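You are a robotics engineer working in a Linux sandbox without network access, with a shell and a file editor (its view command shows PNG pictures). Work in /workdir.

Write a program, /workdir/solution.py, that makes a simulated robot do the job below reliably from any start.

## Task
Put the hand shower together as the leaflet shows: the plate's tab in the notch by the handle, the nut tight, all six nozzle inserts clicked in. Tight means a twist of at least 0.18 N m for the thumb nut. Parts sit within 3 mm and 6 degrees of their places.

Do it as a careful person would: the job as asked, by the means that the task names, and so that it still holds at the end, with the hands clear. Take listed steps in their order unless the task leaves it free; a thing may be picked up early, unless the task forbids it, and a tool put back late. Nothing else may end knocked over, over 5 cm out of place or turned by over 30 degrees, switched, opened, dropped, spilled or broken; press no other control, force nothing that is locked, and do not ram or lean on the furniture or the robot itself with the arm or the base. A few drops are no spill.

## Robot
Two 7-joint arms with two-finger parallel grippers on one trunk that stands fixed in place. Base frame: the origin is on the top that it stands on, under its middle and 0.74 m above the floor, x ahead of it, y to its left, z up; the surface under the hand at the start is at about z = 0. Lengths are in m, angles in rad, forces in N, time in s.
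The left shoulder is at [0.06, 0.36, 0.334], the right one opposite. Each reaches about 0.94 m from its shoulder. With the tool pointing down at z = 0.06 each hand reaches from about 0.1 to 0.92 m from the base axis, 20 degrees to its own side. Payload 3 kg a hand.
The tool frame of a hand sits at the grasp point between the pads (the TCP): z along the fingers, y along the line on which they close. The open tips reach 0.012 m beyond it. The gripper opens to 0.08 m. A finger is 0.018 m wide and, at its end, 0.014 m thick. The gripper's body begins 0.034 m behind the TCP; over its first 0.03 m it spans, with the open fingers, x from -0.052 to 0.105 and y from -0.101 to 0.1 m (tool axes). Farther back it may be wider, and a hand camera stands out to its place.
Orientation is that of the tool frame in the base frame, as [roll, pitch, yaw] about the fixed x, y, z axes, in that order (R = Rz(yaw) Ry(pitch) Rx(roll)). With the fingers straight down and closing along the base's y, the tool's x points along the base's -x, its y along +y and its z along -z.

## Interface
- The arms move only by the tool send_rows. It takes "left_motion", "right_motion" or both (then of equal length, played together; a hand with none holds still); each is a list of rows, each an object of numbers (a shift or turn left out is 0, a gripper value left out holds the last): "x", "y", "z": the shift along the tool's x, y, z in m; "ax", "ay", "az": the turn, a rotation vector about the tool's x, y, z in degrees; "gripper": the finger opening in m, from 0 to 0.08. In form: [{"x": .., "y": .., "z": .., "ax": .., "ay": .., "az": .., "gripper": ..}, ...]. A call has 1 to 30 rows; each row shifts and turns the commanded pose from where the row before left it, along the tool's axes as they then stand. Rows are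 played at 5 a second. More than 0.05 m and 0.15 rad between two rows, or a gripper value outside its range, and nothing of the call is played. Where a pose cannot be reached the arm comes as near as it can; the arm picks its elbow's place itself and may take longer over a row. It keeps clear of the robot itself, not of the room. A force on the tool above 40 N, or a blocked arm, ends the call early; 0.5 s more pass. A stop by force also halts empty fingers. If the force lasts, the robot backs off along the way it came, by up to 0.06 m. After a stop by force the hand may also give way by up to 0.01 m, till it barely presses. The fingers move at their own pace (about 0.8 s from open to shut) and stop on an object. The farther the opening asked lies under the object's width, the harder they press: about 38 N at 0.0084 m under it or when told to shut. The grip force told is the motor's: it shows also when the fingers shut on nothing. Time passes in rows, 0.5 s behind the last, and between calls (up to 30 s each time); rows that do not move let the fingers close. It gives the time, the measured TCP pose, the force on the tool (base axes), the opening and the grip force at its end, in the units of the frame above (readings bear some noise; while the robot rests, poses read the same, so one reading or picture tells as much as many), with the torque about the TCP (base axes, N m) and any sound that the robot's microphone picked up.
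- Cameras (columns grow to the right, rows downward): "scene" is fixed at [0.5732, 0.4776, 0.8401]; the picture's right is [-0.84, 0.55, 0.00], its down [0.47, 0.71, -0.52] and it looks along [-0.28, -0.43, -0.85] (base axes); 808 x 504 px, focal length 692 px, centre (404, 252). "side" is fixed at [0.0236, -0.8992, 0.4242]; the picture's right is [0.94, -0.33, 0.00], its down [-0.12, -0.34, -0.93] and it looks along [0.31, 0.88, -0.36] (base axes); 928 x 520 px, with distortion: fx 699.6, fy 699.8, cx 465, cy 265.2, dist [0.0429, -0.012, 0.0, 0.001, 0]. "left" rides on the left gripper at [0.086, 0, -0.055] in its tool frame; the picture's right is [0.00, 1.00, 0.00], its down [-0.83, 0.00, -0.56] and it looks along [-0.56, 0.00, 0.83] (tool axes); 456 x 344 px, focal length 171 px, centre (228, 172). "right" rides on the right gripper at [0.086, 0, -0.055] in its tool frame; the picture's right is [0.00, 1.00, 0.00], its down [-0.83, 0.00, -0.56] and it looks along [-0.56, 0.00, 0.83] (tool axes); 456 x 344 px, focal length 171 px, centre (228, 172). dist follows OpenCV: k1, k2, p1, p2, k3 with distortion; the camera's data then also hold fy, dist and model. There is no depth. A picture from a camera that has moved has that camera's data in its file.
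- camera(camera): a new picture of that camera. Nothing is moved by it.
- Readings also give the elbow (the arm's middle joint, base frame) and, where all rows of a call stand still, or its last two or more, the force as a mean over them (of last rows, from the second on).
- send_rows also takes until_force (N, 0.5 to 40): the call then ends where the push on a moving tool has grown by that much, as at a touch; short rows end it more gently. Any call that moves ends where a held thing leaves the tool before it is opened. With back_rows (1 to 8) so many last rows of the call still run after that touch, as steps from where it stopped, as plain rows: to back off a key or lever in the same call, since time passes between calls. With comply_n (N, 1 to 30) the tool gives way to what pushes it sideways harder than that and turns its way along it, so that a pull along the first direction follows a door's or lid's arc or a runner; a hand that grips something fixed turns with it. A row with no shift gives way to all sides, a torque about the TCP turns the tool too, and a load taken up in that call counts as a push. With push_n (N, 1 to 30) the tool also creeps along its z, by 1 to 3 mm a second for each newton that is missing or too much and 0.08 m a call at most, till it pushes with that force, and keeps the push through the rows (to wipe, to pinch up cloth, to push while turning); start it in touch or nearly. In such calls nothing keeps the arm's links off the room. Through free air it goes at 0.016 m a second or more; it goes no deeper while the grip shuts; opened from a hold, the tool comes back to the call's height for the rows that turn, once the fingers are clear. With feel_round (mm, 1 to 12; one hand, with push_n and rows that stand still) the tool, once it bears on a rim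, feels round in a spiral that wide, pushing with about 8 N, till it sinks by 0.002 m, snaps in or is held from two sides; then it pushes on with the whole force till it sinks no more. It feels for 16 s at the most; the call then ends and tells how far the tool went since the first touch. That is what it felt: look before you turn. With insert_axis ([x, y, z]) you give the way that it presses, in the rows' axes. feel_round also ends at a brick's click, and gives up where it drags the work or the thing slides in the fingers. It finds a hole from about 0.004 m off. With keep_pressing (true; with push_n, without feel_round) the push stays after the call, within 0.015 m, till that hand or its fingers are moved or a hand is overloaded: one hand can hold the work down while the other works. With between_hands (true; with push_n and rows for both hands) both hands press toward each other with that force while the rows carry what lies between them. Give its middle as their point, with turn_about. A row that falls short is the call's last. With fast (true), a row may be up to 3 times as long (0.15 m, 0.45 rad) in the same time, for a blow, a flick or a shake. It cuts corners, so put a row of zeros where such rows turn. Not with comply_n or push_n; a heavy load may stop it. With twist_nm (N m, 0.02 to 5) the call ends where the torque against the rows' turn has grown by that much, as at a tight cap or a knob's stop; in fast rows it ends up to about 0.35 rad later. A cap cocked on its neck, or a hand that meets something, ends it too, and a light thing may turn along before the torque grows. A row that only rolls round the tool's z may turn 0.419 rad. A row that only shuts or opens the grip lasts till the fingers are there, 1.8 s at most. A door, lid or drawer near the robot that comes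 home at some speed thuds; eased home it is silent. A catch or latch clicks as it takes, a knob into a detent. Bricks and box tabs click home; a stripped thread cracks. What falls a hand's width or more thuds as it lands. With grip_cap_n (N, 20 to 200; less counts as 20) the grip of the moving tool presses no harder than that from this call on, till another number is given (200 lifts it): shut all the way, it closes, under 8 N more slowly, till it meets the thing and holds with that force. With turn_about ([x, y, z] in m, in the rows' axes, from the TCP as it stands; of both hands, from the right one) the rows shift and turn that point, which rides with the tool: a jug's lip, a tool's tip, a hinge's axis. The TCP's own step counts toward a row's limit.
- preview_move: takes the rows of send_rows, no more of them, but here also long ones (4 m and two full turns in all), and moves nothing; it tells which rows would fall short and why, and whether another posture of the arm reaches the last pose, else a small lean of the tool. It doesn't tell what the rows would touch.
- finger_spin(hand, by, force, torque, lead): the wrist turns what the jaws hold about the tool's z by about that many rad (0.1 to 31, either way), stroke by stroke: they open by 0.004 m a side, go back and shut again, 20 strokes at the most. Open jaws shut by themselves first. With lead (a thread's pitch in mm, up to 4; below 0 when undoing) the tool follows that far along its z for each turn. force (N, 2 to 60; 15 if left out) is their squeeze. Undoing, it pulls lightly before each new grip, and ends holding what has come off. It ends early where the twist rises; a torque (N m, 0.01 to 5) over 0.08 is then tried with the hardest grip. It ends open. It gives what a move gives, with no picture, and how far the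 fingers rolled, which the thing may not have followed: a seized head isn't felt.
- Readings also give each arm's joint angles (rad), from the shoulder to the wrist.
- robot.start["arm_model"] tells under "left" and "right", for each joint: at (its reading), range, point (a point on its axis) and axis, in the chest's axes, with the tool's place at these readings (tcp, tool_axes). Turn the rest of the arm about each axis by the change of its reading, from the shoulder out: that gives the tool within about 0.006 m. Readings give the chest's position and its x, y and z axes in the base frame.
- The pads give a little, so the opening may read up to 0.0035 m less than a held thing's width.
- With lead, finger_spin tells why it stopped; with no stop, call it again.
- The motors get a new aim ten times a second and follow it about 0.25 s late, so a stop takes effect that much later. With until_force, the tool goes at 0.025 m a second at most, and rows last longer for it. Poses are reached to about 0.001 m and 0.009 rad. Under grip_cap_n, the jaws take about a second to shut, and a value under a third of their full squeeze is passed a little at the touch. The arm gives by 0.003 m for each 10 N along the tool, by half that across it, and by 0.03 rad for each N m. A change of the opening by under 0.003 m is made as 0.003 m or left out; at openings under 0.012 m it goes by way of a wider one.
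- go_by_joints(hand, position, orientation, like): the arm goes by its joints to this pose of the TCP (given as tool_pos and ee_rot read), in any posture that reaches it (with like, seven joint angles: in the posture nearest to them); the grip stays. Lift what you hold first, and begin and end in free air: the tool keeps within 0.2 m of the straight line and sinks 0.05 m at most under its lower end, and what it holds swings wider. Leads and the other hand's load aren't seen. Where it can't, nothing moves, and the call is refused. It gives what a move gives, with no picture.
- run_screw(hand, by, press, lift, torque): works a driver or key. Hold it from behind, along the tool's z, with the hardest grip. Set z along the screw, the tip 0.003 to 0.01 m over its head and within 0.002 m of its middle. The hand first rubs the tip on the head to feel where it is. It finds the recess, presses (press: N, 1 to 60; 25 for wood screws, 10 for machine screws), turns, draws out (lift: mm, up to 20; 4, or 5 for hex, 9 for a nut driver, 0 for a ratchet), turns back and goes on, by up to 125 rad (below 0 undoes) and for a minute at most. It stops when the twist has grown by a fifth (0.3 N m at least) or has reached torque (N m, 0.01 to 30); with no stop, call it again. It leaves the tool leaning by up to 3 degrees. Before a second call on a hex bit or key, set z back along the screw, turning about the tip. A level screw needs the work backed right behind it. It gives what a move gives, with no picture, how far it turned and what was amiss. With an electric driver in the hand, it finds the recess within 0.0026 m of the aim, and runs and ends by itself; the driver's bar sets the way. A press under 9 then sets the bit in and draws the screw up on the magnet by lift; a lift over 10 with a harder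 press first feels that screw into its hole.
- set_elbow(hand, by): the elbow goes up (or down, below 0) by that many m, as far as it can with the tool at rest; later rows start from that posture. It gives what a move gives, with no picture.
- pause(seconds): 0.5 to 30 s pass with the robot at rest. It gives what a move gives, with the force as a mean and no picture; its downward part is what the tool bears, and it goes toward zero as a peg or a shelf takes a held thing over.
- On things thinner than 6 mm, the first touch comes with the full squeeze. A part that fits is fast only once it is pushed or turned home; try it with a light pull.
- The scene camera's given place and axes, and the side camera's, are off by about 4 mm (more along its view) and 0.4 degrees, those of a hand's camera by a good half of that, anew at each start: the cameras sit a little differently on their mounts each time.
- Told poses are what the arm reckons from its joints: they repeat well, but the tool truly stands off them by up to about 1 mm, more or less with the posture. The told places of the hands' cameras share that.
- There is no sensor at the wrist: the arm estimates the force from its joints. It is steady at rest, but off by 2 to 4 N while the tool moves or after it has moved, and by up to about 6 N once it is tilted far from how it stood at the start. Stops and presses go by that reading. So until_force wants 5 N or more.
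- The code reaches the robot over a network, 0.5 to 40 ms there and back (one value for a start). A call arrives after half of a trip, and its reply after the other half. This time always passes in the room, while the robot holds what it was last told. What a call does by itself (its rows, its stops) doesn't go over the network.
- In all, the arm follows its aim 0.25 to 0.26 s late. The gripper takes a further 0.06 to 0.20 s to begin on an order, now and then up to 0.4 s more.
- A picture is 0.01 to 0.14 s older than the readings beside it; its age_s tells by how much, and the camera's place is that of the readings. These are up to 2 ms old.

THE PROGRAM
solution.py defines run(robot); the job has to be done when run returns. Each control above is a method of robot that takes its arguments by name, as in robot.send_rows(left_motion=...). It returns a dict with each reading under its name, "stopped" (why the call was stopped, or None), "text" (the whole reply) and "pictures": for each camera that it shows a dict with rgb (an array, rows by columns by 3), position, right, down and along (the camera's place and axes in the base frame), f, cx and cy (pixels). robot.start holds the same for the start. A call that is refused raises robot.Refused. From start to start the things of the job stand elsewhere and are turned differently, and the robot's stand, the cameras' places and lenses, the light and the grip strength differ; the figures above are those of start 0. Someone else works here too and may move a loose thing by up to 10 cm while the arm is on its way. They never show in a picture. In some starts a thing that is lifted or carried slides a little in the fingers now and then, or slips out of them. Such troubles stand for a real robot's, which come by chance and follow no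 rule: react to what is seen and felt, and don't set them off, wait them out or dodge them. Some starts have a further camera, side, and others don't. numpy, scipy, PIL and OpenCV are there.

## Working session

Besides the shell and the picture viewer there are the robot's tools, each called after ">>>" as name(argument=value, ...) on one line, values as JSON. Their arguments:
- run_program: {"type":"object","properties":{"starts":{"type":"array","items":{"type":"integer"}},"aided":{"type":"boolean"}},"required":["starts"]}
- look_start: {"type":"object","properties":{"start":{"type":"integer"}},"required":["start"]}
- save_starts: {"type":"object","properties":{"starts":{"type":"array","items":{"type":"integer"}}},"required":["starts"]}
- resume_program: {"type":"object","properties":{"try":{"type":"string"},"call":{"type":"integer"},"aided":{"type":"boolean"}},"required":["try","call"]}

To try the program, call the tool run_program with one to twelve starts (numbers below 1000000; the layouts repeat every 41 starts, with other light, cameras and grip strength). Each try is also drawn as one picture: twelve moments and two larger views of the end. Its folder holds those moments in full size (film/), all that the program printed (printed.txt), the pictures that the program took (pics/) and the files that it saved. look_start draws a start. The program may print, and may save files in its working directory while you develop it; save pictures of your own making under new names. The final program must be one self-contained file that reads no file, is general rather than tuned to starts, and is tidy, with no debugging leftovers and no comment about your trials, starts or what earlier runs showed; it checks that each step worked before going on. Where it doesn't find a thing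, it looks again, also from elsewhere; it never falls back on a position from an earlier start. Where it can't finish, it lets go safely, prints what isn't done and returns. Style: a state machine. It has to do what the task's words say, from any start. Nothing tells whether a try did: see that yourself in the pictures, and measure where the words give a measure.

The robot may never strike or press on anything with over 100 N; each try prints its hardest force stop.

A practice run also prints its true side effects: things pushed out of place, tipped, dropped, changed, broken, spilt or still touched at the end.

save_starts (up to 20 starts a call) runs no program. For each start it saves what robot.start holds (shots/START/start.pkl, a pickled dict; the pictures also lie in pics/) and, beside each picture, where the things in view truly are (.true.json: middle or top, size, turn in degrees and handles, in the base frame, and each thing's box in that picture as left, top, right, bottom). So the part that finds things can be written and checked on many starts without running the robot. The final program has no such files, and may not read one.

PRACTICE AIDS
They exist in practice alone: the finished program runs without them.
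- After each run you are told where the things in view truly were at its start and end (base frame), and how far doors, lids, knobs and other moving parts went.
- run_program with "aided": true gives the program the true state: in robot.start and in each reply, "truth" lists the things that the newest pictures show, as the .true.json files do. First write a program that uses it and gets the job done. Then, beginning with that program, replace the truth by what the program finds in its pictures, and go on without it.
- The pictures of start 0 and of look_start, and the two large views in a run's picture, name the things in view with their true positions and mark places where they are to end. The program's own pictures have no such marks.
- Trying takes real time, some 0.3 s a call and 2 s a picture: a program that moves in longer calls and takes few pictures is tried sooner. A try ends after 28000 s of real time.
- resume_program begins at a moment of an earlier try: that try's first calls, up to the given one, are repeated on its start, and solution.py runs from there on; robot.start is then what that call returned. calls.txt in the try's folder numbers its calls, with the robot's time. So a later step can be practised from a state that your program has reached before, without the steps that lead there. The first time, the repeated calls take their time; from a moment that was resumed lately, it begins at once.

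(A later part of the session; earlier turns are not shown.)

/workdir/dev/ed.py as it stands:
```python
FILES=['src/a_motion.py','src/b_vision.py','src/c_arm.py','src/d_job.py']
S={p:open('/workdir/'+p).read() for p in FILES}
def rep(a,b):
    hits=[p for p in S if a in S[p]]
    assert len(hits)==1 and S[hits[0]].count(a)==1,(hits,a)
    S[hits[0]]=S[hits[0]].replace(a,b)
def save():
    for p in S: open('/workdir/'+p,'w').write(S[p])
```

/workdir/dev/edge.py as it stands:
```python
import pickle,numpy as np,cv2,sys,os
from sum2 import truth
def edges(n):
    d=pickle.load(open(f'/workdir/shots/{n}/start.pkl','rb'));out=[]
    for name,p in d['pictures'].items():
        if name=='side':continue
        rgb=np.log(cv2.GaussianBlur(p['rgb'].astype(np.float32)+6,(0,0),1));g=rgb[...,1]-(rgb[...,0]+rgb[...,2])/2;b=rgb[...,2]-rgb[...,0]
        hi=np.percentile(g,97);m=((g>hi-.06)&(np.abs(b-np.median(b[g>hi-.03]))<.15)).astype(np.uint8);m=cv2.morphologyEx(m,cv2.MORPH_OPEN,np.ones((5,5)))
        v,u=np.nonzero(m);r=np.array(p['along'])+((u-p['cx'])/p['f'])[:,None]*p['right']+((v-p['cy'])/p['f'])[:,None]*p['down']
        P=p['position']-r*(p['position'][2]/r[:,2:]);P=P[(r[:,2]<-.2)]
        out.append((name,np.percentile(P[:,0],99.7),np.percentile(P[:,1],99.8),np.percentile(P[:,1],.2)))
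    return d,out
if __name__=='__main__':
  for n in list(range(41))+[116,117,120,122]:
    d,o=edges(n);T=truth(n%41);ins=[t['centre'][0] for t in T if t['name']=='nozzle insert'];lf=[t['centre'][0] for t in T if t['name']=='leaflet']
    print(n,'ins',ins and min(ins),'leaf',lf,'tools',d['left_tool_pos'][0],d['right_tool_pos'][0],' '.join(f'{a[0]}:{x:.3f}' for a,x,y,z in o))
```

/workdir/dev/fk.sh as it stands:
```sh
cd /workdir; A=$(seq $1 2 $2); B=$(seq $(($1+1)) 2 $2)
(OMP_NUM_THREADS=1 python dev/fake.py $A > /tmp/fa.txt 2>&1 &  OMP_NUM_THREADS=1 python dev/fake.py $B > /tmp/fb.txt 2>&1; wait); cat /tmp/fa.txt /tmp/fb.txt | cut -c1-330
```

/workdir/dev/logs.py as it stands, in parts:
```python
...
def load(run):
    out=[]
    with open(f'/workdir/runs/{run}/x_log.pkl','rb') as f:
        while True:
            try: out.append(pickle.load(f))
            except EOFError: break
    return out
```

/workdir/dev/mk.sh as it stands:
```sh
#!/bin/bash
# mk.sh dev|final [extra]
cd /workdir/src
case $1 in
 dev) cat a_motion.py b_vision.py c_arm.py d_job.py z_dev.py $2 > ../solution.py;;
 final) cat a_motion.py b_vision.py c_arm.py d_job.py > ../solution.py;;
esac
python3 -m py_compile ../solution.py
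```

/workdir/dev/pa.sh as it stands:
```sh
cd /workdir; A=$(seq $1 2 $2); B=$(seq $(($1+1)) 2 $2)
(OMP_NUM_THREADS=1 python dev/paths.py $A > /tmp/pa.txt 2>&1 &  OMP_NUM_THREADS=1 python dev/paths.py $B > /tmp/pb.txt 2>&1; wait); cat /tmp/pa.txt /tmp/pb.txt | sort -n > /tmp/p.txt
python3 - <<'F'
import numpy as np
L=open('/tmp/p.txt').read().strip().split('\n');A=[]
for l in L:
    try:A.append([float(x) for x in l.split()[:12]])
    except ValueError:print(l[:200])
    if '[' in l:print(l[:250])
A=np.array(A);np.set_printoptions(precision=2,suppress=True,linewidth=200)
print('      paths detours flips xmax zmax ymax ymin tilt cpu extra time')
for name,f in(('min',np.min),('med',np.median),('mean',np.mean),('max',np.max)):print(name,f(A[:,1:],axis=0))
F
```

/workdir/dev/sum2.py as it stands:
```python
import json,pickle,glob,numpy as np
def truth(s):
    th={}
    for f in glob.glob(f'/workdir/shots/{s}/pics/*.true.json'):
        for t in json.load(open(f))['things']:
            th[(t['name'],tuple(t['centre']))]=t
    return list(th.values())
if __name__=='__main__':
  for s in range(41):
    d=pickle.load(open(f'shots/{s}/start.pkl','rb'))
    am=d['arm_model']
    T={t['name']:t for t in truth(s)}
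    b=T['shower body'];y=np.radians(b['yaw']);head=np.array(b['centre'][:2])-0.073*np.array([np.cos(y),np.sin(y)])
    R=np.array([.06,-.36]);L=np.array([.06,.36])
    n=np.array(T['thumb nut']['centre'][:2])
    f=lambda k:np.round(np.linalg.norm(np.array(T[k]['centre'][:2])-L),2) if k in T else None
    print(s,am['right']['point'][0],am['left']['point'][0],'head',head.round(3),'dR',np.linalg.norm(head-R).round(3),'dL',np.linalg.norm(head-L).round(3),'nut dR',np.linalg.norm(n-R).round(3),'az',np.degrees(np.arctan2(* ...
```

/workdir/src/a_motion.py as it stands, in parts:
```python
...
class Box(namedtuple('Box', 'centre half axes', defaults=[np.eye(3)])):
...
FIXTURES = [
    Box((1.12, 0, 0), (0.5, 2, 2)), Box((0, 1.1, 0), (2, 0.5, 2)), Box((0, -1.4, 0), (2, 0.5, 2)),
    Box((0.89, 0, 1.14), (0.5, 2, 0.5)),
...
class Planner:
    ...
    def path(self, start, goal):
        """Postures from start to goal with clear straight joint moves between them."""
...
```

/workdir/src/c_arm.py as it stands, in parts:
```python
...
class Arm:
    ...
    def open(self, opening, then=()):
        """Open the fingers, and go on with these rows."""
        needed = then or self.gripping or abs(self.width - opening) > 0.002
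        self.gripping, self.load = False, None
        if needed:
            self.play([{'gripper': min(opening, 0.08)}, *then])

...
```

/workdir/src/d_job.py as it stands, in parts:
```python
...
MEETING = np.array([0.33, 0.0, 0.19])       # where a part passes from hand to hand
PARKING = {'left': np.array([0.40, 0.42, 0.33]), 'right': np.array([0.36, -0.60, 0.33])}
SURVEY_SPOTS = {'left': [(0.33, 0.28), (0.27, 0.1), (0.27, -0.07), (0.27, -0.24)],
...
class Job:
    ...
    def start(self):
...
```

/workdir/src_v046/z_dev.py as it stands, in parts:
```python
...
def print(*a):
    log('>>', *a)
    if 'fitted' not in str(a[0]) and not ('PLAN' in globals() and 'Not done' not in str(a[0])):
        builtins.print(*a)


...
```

>>> run_program(starts=[3,38], aided=true)

```text
start 3: the program ran to its end; ended at 198 s after 205 calls; force stops 0; side effects: none; picture: runs/051_start3/film.png
truly, at the start (base frame, m): shower body middle [0.239, -0.318, 0.028], turned -94.0 degrees; flow disc middle [0.186, -0.105, 0.005], turned -85.0 degrees; rotor middle [0.231, -0.03, 0.006], turned -62.0 degrees; face plate middle [0.376, -0.073, 0.01], turned -75.0 degrees; spray ring middle [0.374, 0.094, 0.004], turned -127.0 degrees; nozzle insert middle [0.349, -0.425, 0.015], turned -90.0 degrees; nozzle insert middle [0.349, -0.48, 0.015], turned -90.0 degrees; nozzle insert middle [0.349, -0.535, 0.015], turned -90.0 degrees; nozzle insert middle [0.401, -0.425, 0.015], turned -90.0 degrees; nozzle insert middle [0.401, -0.48, 0.015], turned -90.0 degrees; nozzle insert middle [0.401, -0.535, 0.015], turned -90.0 degrees; thumb nut middle [0.14, -0.555, 0.006], turned -61.0 degrees; leaflet middle [0.595, -0.285, 0.133], turned -88.0 degrees
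truly, at the end (base frame, m): shower body middle [0.24, -0.322, 0.028], turned -99.0 degrees; flow disc middle [0.186, -0.105, 0.005], turned -85.0 degrees; rotor middle [0.231, -0.03, 0.006], turned -62.0 degrees; face plate middle [0.25, -0.254, 0.04], turned -99.0 degrees; spray ring middle [0.374, 0.094, 0.004], turned -127.0 degrees; nozzle insert middle [0.349, -0.425, 0.015], turned -90.0 degrees; nozzle insert middle [0.349, -0.48, 0.015], turned -90.0 degrees; nozzle insert middle [0.349, -0.535, 0.015], turned -90.0 degrees; nozzle insert middle [0.401, -0.425, 0.015], turned -90.0 degrees; nozzle insert middle [0.401, -0.48, 0.015], turned -90.0 degrees; nozzle insert middle [0.401, -0.535, 0.015], turned -90.0 degrees; thumb nut middle [0.14, -0.555, 0.006], turned -61.0 degrees; leaflet middle [0.595, -0.285, 0.133], turned -88.0 degrees
seen -1.42 true -2.0 (0.04, 0) pick
seen 0.92 true 1.0 (0.04, 0) pick
seen -1.29 true 0.0 (0.04, 0) pick
the plate's tab has missed the notch
seen 2.2 true 2.0 (0.04, 0) pick
the plate's tab has missed the notch
seen -2.93 true -1.0 (0.04, 0) pick
the plate's tab has missed the notch
seen 3.45 true 5.0 (0.042, 2) pick
the plate's tab has missed the notch
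seen -2.69 true -1.0 (0.04, 0) pick
seen 0.05 true 0.0 (0.04, 0) pick

start 38: the program ran to its end; ended at 207 s after 205 calls; force stops 0; side effects: none; picture: runs/051_start38/film.png
truly, at the start (base frame, m): shower body middle [0.223, -0.29, 0.028], turned -81.0 degrees; flow disc middle [0.166, -0.012, 0.005], turned -80.0 degrees; rotor middle [0.081, 0.048, 0.006], turned -101.0 degrees; face plate middle [0.347, 0.044, 0.01], turned -66.0 degrees; spray ring middle [0.231, 0.095, 0.004], turned -107.0 degrees; nozzle insert middle [0.349, -0.375, 0.015], turned -90.0 degrees; nozzle insert middle [0.349, -0.43, 0.015], turned -90.0 degrees; nozzle insert middle [0.349, -0.485, 0.015], turned -90.0 degrees; nozzle insert middle [0.401, -0.375, 0.015], turned -90.0 degrees; nozzle insert middle [0.401, -0.43, 0.015], turned -90.0 degrees; nozzle insert middle [0.401, -0.485, 0.015], turned -90.0 degrees; thumb nut middle [0.202, -0.495, 0.006], turned -82.0 degrees; leaflet middle [0.545, -0.073, 0.133], turned -93.0 degrees
truly, at the end (base frame, m): shower body middle [0.224, -0.291, 0.028], turned -80.0 degrees; flow disc middle [0.166, -0.012, 0.005], turned -80.0 degrees; rotor middle [0.081, 0.048, 0.006], turned -101.0 degrees; face plate middle [0.213, -0.222, 0.04], turned -80.0 degrees; spray ring middle [0.231, 0.095, 0.004], turned -107.0 degrees; nozzle insert middle [0.349, -0.375, 0.015], turned -90.0 degrees; nozzle insert middle [0.349, -0.43, 0.015], turned -90.0 degrees; nozzle insert middle [0.349, -0.485, 0.015], turned -90.0 degrees; nozzle insert middle [0.401, -0.375, 0.015], turned -90.0 degrees; nozzle insert middle [0.401, -0.43, 0.015], turned -90.0 degrees; nozzle insert middle [0.401, -0.485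, 0.015], turned -90.0 degrees; thumb nut middle [0.202, -0.495, 0.006], turned -82.0 degrees; leaflet middle [0.545, -0.073, 0.133], turned -93.0 degrees
seen -1.05 true -1.0 (0.04, 0) pick
seen 1.34 true 2.0 (0.04, 0) pick
the plate's tab has missed the notch
seen -2.46 true -2.0 (0.04, 0) pick
the plate's tab has missed the notch
seen 2.25 true 1.0 (0.04, 0) pick
the plate's tab has missed the notch
seen -2.86 true -1.0 (0.04, 0) pick
the plate's tab has missed the notch
seen 2.78 true 2.0 (0.04, 0) pick
the plate's tab has missed the notch
seen -4.69 true -5.0 (0.042, 2) pick
seen -0.16 true 0.0 (0.04, 0) pick
```

```bash
cd /workdir/dev; python3 - <<'F'
from edge import *
for n in range(41):
    d,o=edges(n);print(n,'side' in d['pictures'],np.round(d['pictures']['scene']['position'],2), np.round(d['pictures']['side']['position'],2) if 'side' in d['pictures'] else '',[(a[0],round(y,2),round(z,2)) for a,x,y,z in o if a=='scene'], np.round(d['left_tool_pos'],2))
F
```

```text
0 True [0.57 0.48 0.84] [ 0.02 -0.9   0.42] [('s', np.float64(0.58), np.float64(-0.5))] [0.66 0.03 0.25]
1 True [ 0.09 -0.21  0.99] [ 0.54 -0.98  0.49] [('s', np.float64(0.41), np.float64(-0.63))] [ 0.61 -0.07  0.32]
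2 True [-0.03 -0.75  0.74] [ 0.47 -1.3   0.59] [('s', np.float64(0.55), np.float64(-0.74))] [ 0.63 -0.03  0.33]
3 True [-0.2   0.27  0.71] [-0.04 -0.96  0.53] [('s', np.float64(0.28), np.float64(-0.93))] [ 0.59 -0.02  0.26]
4 True [ 0.01 -0.88  0.61] [ 0.43 -1.34  0.54] [('s', np.float64(0.44), np.float64(-0.86))] [ 0.55 -0.09  0.29]
5 True [ 0.04 -0.15  1.01] [ 0.42 -1.02  0.35] [('s', np.float64(0.39), np.float64(-0.88))] [ 0.48 -0.1   0.26]
6 True [ 0.13 -1.19  0.85] [ 0.01 -0.16  1.02] [('s', np.float64(0.49), np.float64(-0.65))] [ 0.49 -0.    0.3 ]
7 True [0.01 0.22 0.87] [-0.11 -0.95  0.52] [('s', np.float64(0.26), np.float64(-0.96))] [ 0.52 -0.08  0.31]
8 True [ 0.04 -0.87  0.71] [-0.24  0.44  0.36] [('s', np.float64(0.51), np.float64(-0.75))] [ 0.59 -0.11  0.29]
9 True [ 0.   -0.15  1.02] [ 0.5  -1.35  0.43] [('s', np.float64(0.45), np.float64(-0.59))] [ 0.56 -0.06  0.32]
10 True [ 0.6  -0.86  0.62] [ 0.05 -1.01  0.37] [('s', np.float64(0.42), np.float64(-0.78))] [ 0.56 -0.05  0.27]
11 True [ 0.03 -0.89  0.63] [ 0.61 -0.97  0.35] [('s', np.float64(0.47), np.float64(-0.83))] [ 0.56 -0.07  0.3 ]
12 True [ 0.06 -0.86  0.66] [ 0.49 -1.34  0.46] [('s', np.float64(0.4), np.float64(-0.67))] [ 0.59 -0.06  0.28]
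13 True [ 0.02 -0.11  1.02] [ 0.3  -1.01  0.37] [('s', np.float64(0.45), np.float64(-0.65))] [ 0.48 -0.03  0.31]
14 True [ 0.   -1.15  0.86] [ 0.06 -0.18  1.02] [('s', np.float64(0.46), np.float64(-0.77))] [ 0.55 -0.    0.29]
15 True [ 0.1  -0.76  0.72] [-0.04  0.    0.99] [('s', np.float64(0.52), np.float64(-0.66))] [ 0.54 -0.01  0.24]
16 True [ 0.09 -0.16  1.01] [-0.35 -1.15  0.53] [('s', np.float64(0.43), np.float64(-0.67))] [ 0.62 -0.03  0.34]
17 True [ 0.07 -1.02  0.47] [ 0.48 -1.74  0.72] [('s', np.float64(0.43), np.float64(-0.79))] [ 0.55 -0.09  0.32]
18 True [ 0.04 -0.69  0.87] [ 0.51 -1.4   0.41] [('s', np.float64(0.39), np.float64(-0.87))] [ 0.6  -0.05  0.32]
19 True [ 0.17 -0.87  0.7 ] [-0.01 -0.14  1.01] [('s', np.float64(0.42), np.float64(-0.71))] [ 0.54 -0.03  0.27]
20 True [ 0.58 -0.85  0.62] [-0.05 -0.    1.02] [('s', np.float64(0.54), np.float64(-0.65))] [ 0.48 -0.03  0.31]
21 True [ 0.1  -0.72  0.86] [-0.04 -0.98  0.33] [('s', np.float64(0.52), np.float64(-0.83))] [ 0.53 -0.1   0.31]
22 True [ 0.13 -0.9   0.61] [-0.13 -1.66  0.63] [('s', np.float64(0.54), np.float64(-0.53))] [ 0.56 -0.05  0.27]
23 True [-0.12 -0.82  0.62] [ 0.34 -1.32  0.64] [('s', np.float64(0.51), np.float64(-0.77))] [ 0.55 -0.1   0.33]
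24 True [ 0.14 -0.89  0.66] [-0.68  0.49  0.6 ] [('s', np.float64(0.49), np.float64(-0.63))] [ 0.55 -0.09  0.3 ]
25 True [ 0.12 -0.79  0.8 ] [-0.73 -1.29  0.83] [('s', np.float64(0.42), np.float64(-0.79))] [ 0.57 -0.08  0.32]
26 True [ 0.2  -0.72  0.86] [-0.16 -0.92  0.42] [('s', np.float64(0.43), np.float64(-0.67))] [ 0.48 -0.03  0.32]
27 True [-0.    0.04  1.02] [ 0.57 -0.86  0.32] [('s', np.float64(0.61), np.float64(-0.7))] [ 0.53 -0.02  0.26]
28 True [ 0.21 -1.1   0.98] [-0.01 -0.96  0.42] [('s', np.float64(0.46), np.float64(-0.71))] [ 0.63 -0.05  0.3 ]
29 True [-0.06 -0.73  0.72] [ 0.25 -1.35  0.48] [('s', np.float64(0.51), np.float64(-0.86))] [ 0.56 -0.05  0.29]
30 True [ 0.15 -0.89  0.61] [-0.03  0.1   1.02] [('s', np.float64(0.62), np.float64(-0.53))] [0.57 0.02 0.28]
31 True [ 0.06 -0.87  0.64] [ 0.49 -1.3   0.56] [('s', np.float64(0.49), np.float64(-0.66))] [ 0.55 -0.1   0.34]
32 True [ 0.18 -0.84  0.74] [-0.08 -1.33  0.36] [('s', np.float64(0.43), np.float64(-0.63))] [ 0.65 -0.01  0.25]
33 True [-0.03 -0.83  0.68] [ 0.52 -1.27  0.66] [('s', np.float64(0.44), np.float64(-0.8))] [ 0.52 -0.05  0.35]
34 True [ 0.14 -0.1   1.02] [-0.21 -0.93  0.32] [('s', np.float64(0.49), np.float64(-0.81))] [ 0.58 -0.02  0.27]
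35 True [ 0.05 -0.96  0.49] [ 0.46 -1.72  0.61] [('s', np.float64(0.44), np.float64(-0.76))] [ 0.56 -0.05  0.3 ]
36 True [ 0.13 -0.19  1.01] [ 0.49 -0.98  0.45] [('s', np.float64(0.38), np.float64(-0.8))] [ 0.54 -0.09  0.34]
37 True [ 0.29 -1.19  0.82] [-0.3  -1.18  0.45] [('s', np.float64(0.48), np.float64(-0.65))] [ 0.59 -0.03  0.3 ]
38 True [ 0.16 -0.89  0.63] [-0.05  0.27  0.8 ] [('s', np.float64(0.48), np.float64(-0.7))] [ 0.58 -0.01  0.29]
39 True [ 0.12 -0.73  0.82] [ 0.33 -1.35  0.54] [('s', np.float64(0.49), np.float64(-0.77))] [ 0.55 -0.01  0.29]
40 True [ 0.46 -0.18  1.04] [-0.28 -1.2   0.57] [('s', np.float64(0.47), np.float64(-0.88))] [ 0.64 -0.    0.28]
```

```bash
cd /workdir/dev; python3 - <<'F'
import pickle,numpy as np,cv2
ims=[]
for n,cam in ((18,'side'),(12,'side'),(25,'side'),(17,'side')):
    d=pickle.load(open(f'/workdir/shots/{n}/start.pkl','rb'));p=d['pictures'][cam];im=p['rgb'][...,::-1].copy()
    def pr(P):
        s=(np.array(P)-p['position'])@np.array([p['right'],p['down'],p['along']]).T;return tuple(np.round([p['cx']+p['f']*s[0]/s[2],p['cy']+p['f']*s[1]/s[2]]).astype(int).tolist())
    for y,c in((0.45,(0,0,255)),(0.6,(255,0,0))):
        cv2.line(im,pr((0,y,0)),pr((.72,y,0)),c,1);cv2.line(im,pr((.72,y,0)),pr((.72,y,.6)),c,1)
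    ims.append(cv2.resize(im,(760,int(760*im.shape[0]/im.shape[1]))))
h=max(i.shape[0] for i in ims);ims=[np.pad(i,((0,h-i.shape[0]),(0,0),(0,0))) for i in ims]
cv2.imwrite('m.png',np.vstack([np.hstack(ims[:2]),np.hstack(ims[2:])]))
F
```

```text
(no output)
```

View /workdir/dev/m.png

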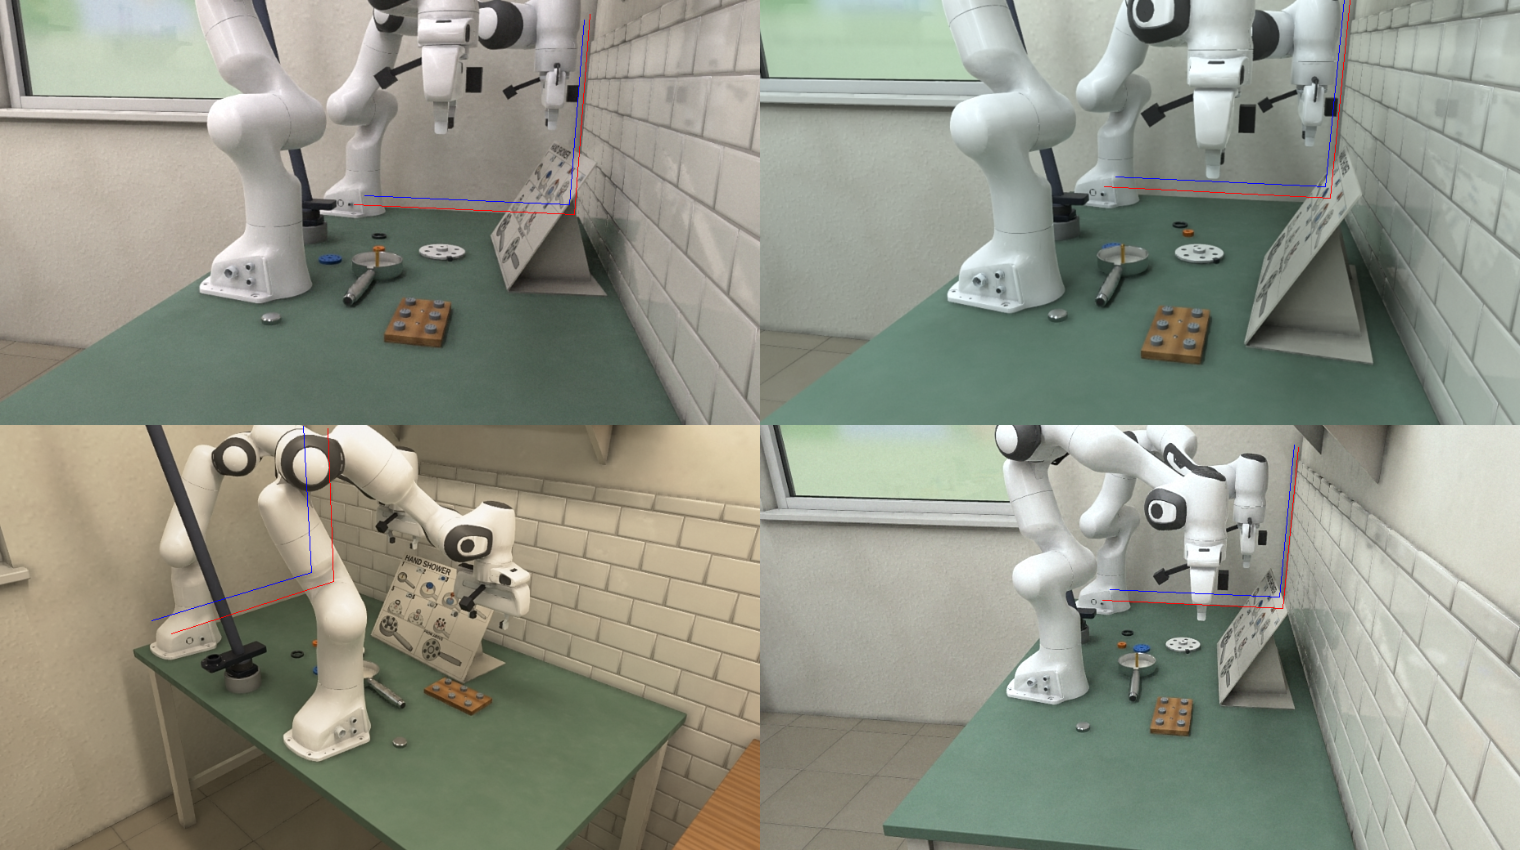

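```bash
cd /workdir/dev; python3 - <<'F'
import pickle,numpy as np,cv2
def cam(n,c):return pickle.load(open(f'/workdir/shots/{n}/start.pkl','rb'))['pictures'][c]
def hit(p,u,v,axis,val):
    r=np.array(p['along'])+(u-p['cx'])/p['f']*np.array(p['right'])+(v-p['cy'])/p['f']*np.array(p['down']);o=np.array(p['position']);return (o+r*(val-o[axis])/r[axis]).round(2)
for n,pts in((17,[(20,703-425),(150,722-425)]),(18,[(5,322),(50,327)]),(12,[(20,292),(100,296)])):
    p=cam(n,'side');k=p['rgb'].shape[1]/760
    print(n,[hit(p,u*k,v*k,2,-.74) for u,v in pts])
ims=[]
for n,wall in ((40,.67),(25,.72),(22,.72),(32,.72)):
    p=cam(n,'side');im=p['rgb'][...,::-1].copy()
    def pr(P):
        s=(np.array(P)-p['position'])@np.array([p['right'],p['down'],p['along']]).T;return tuple(np.round([p['cx']+p['f']*s[0]/s[2],p['cy']+p['f']*s[1]/s[2]]).astype(int).tolist())
    for z,c in((0,(0,255,255)),(0.4,(0,255,0)),(0.5,(0,0,255)),(0.6,(255,0,0)),(.7,(255,0,255))):
        cv2.line(im,pr((wall,-.6,z)),pr((wall,.4,z)),c,1)
    ims.append(cv2.resize(im,(760,int(760*im.shape[0]/im.shape[1]))))
h=max(i.shape[0] for i in ims);ims=[np.pad(i,((0,h-i.shape[0]),(0,0),(0,0))) for i in ims]
cv2.imwrite('m.png',np.vstack([np.hstack(ims[:2]),np.hstack(ims[2:])]))
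F
```

```text
17 [array([-1.84,  0.69, -0.74]), array([-1.04,  0.6 , -0.74])]
18 [array([-1.86,  0.75, -0.74]), array([-1.6 ,  0.75, -0.74])]
12 [array([-1.81,  0.88, -0.74]), array([-1.39,  0.92, -0.74])]
```

View /workdir/dev/m.png

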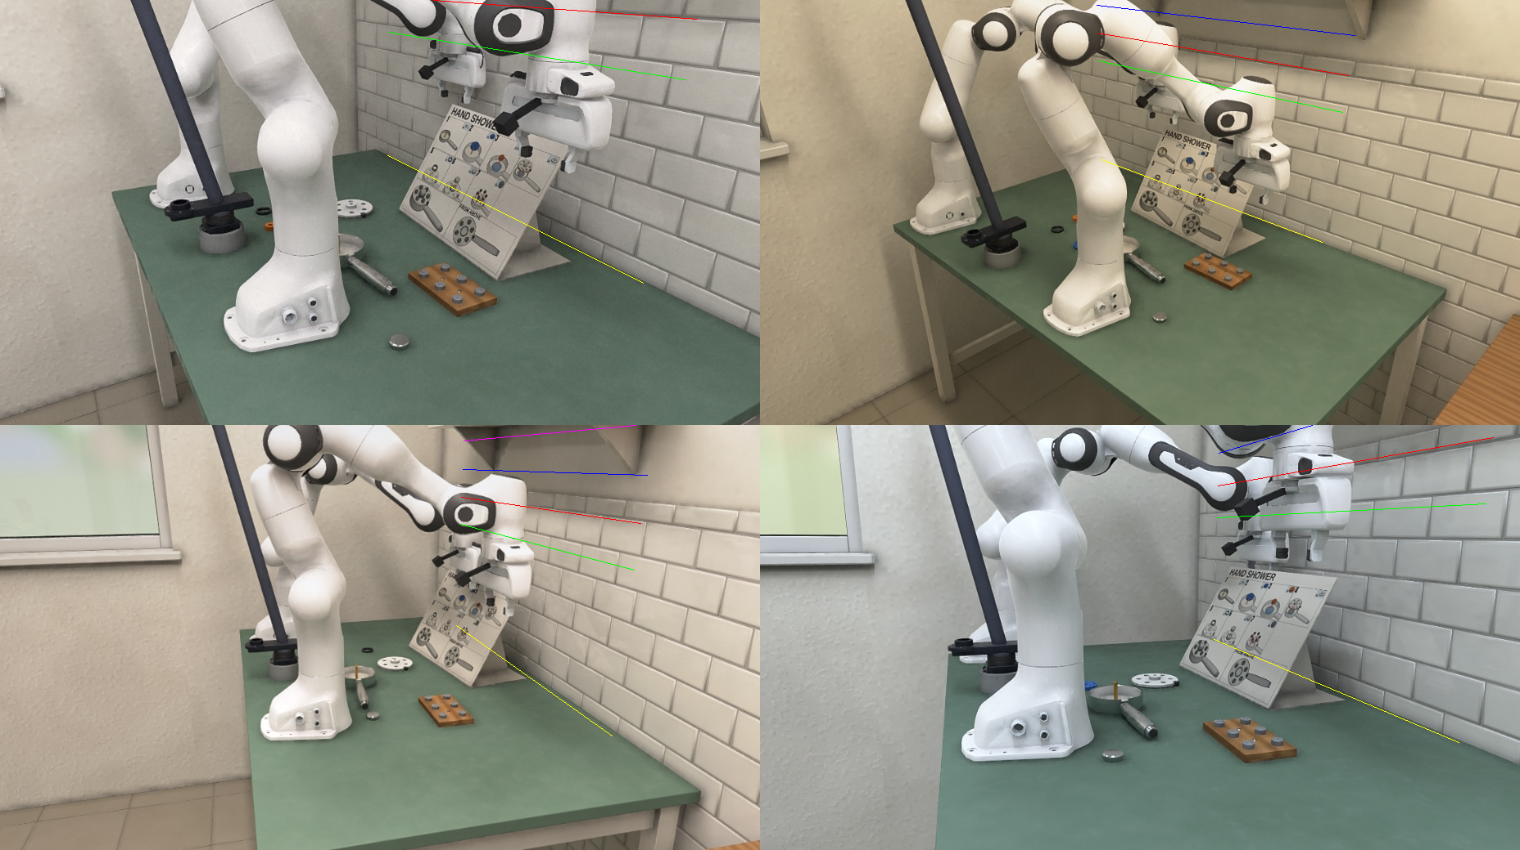

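```bash
cd /workdir/dev; python3 - <<'F'
import pickle,numpy as np,cv2
def cam(n,c):return pickle.load(open(f'/workdir/shots/{n}/start.pkl','rb'))['pictures'][c]
def hit(p,u,v,axis,val):
    r=np.array(p['along'])+(u-p['cx'])/p['f']*np.array(p['right'])+(v-p['cy'])/p['f']*np.array(p['down']);o=np.array(p['position']);return (o+r*(val-o[axis])/r[axis]).round(2)
for n,pts in((40,[(357,110,0,.67),(100,392,2,-.74),(50,410,2,-.74)]),(25,[(100,392,2,-.74),(150,372,2,-.74)]),(22,[(50,298,2,-.74),(200,292,2,-.74)]),(18,[(589,120,0,.72)]),(12,[(580,120,0,.72)]),(17,[(530,120,0,.72)])):
    p=cam(n,'side');k=p['rgb'].shape[1]/760
    print(n,[hit(p,u*k,v*k,a,b) for u,v,a,b in pts])
F
```

```text
40 [array([0.67, 0.62, 0.11]), array([-0.33,  0.62, -0.74]), array([-0.48,  0.6 , -0.74])]
25 [array([-0.32,  0.65, -0.74]), array([-0.13,  0.63, -0.74])]
22 [array([-1.16,  1.57, -0.74]), array([-0.37,  1.44, -0.74])]
18 [array([0.72, 0.28, 0.31])]
12 [array([0.72, 0.4 , 0.25])]
17 [array([0.72, 0.4 , 0.26])]
```

```bash
cd /workdir; python3 - <<'F'
import sys;sys.path.insert(0,'dev')
from ed import *
rep("Box((0, 1.1, 0), (2, 0.5, 2))","Box((0, 1.07, 0), (2, 0.5, 2))")
rep("np.array([0.40, 0.42, 0.33])","np.array([0.40, 0.39, 0.33])")
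save()
F
bash dev/pa.sh 0 40; bash dev/fk.sh 41 100
```

```text
      paths detours flips xmax zmax ymax ymin tilt cpu extra time
min [ 61.     4.     4.     0.59   0.63   0.52  -0.8   34.49   0.07   0.1  616.  ]
med [ 61.    13.     6.     0.6    0.64   0.53  -0.71  43.58   0.64   0.6  646.  ]
mean [ 61.83  12.61   7.2    0.6    0.64   0.53  -0.73  44.37   0.75   0.6  650.41]
max [ 65.    18.    14.     0.6    0.65   0.54  -0.69  57.3    3.85   1.4  717.  ]

 41 cpu 5 sim 189 12 ['put_on_stud: the left arm finds no way there', 'Not done: flow disc, rotor, face plate, spray ring, thumb nut, nozzle '] [(' body', [0.12, -0.1]), (' disc', [0.4, 0.19]), ('rotor', [0.09, 0.12])]
43 45 47 49 51 53 55 57 59 61 63 65 67 69 71 73 75 77 79 81 83 85 87 89 91 93 95 97 99 42 44 46 48 50 52 54 56 58 60 62 64 66 
 68 cpu 6 sim 277 13 ['put_on_stud: the left arm finds no way there', 'pick: the face plate is no longer there', 'Not done: face plate, spray ring, thumb nut, nozzle insert, nozzle ins'] [(' body', [0.12, -0.14]), ('plate', [0.34, 0.19]), (' ring', [0.25, 0.34])]
70 72 74 76 78 80 
 82 cpu 5 sim 184 12 ['put_on_stud: the left arm finds no way there', 'Not done: flow disc, rotor, face plate, spray ring, thumb nut, nozzle '] [(' body', [0.14, -0.1]), (' disc', [0.42, 0.27]), ('rotor', [0.15, 0.25])]
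84 86 88 90 92 94 96 98 100 
```

```bash
cd /workdir; bash dev/mk.sh final; cp solution.py sol_v052.py; rm -rf src_v052; cp -r src src_v052
```

```text
(no output)
```

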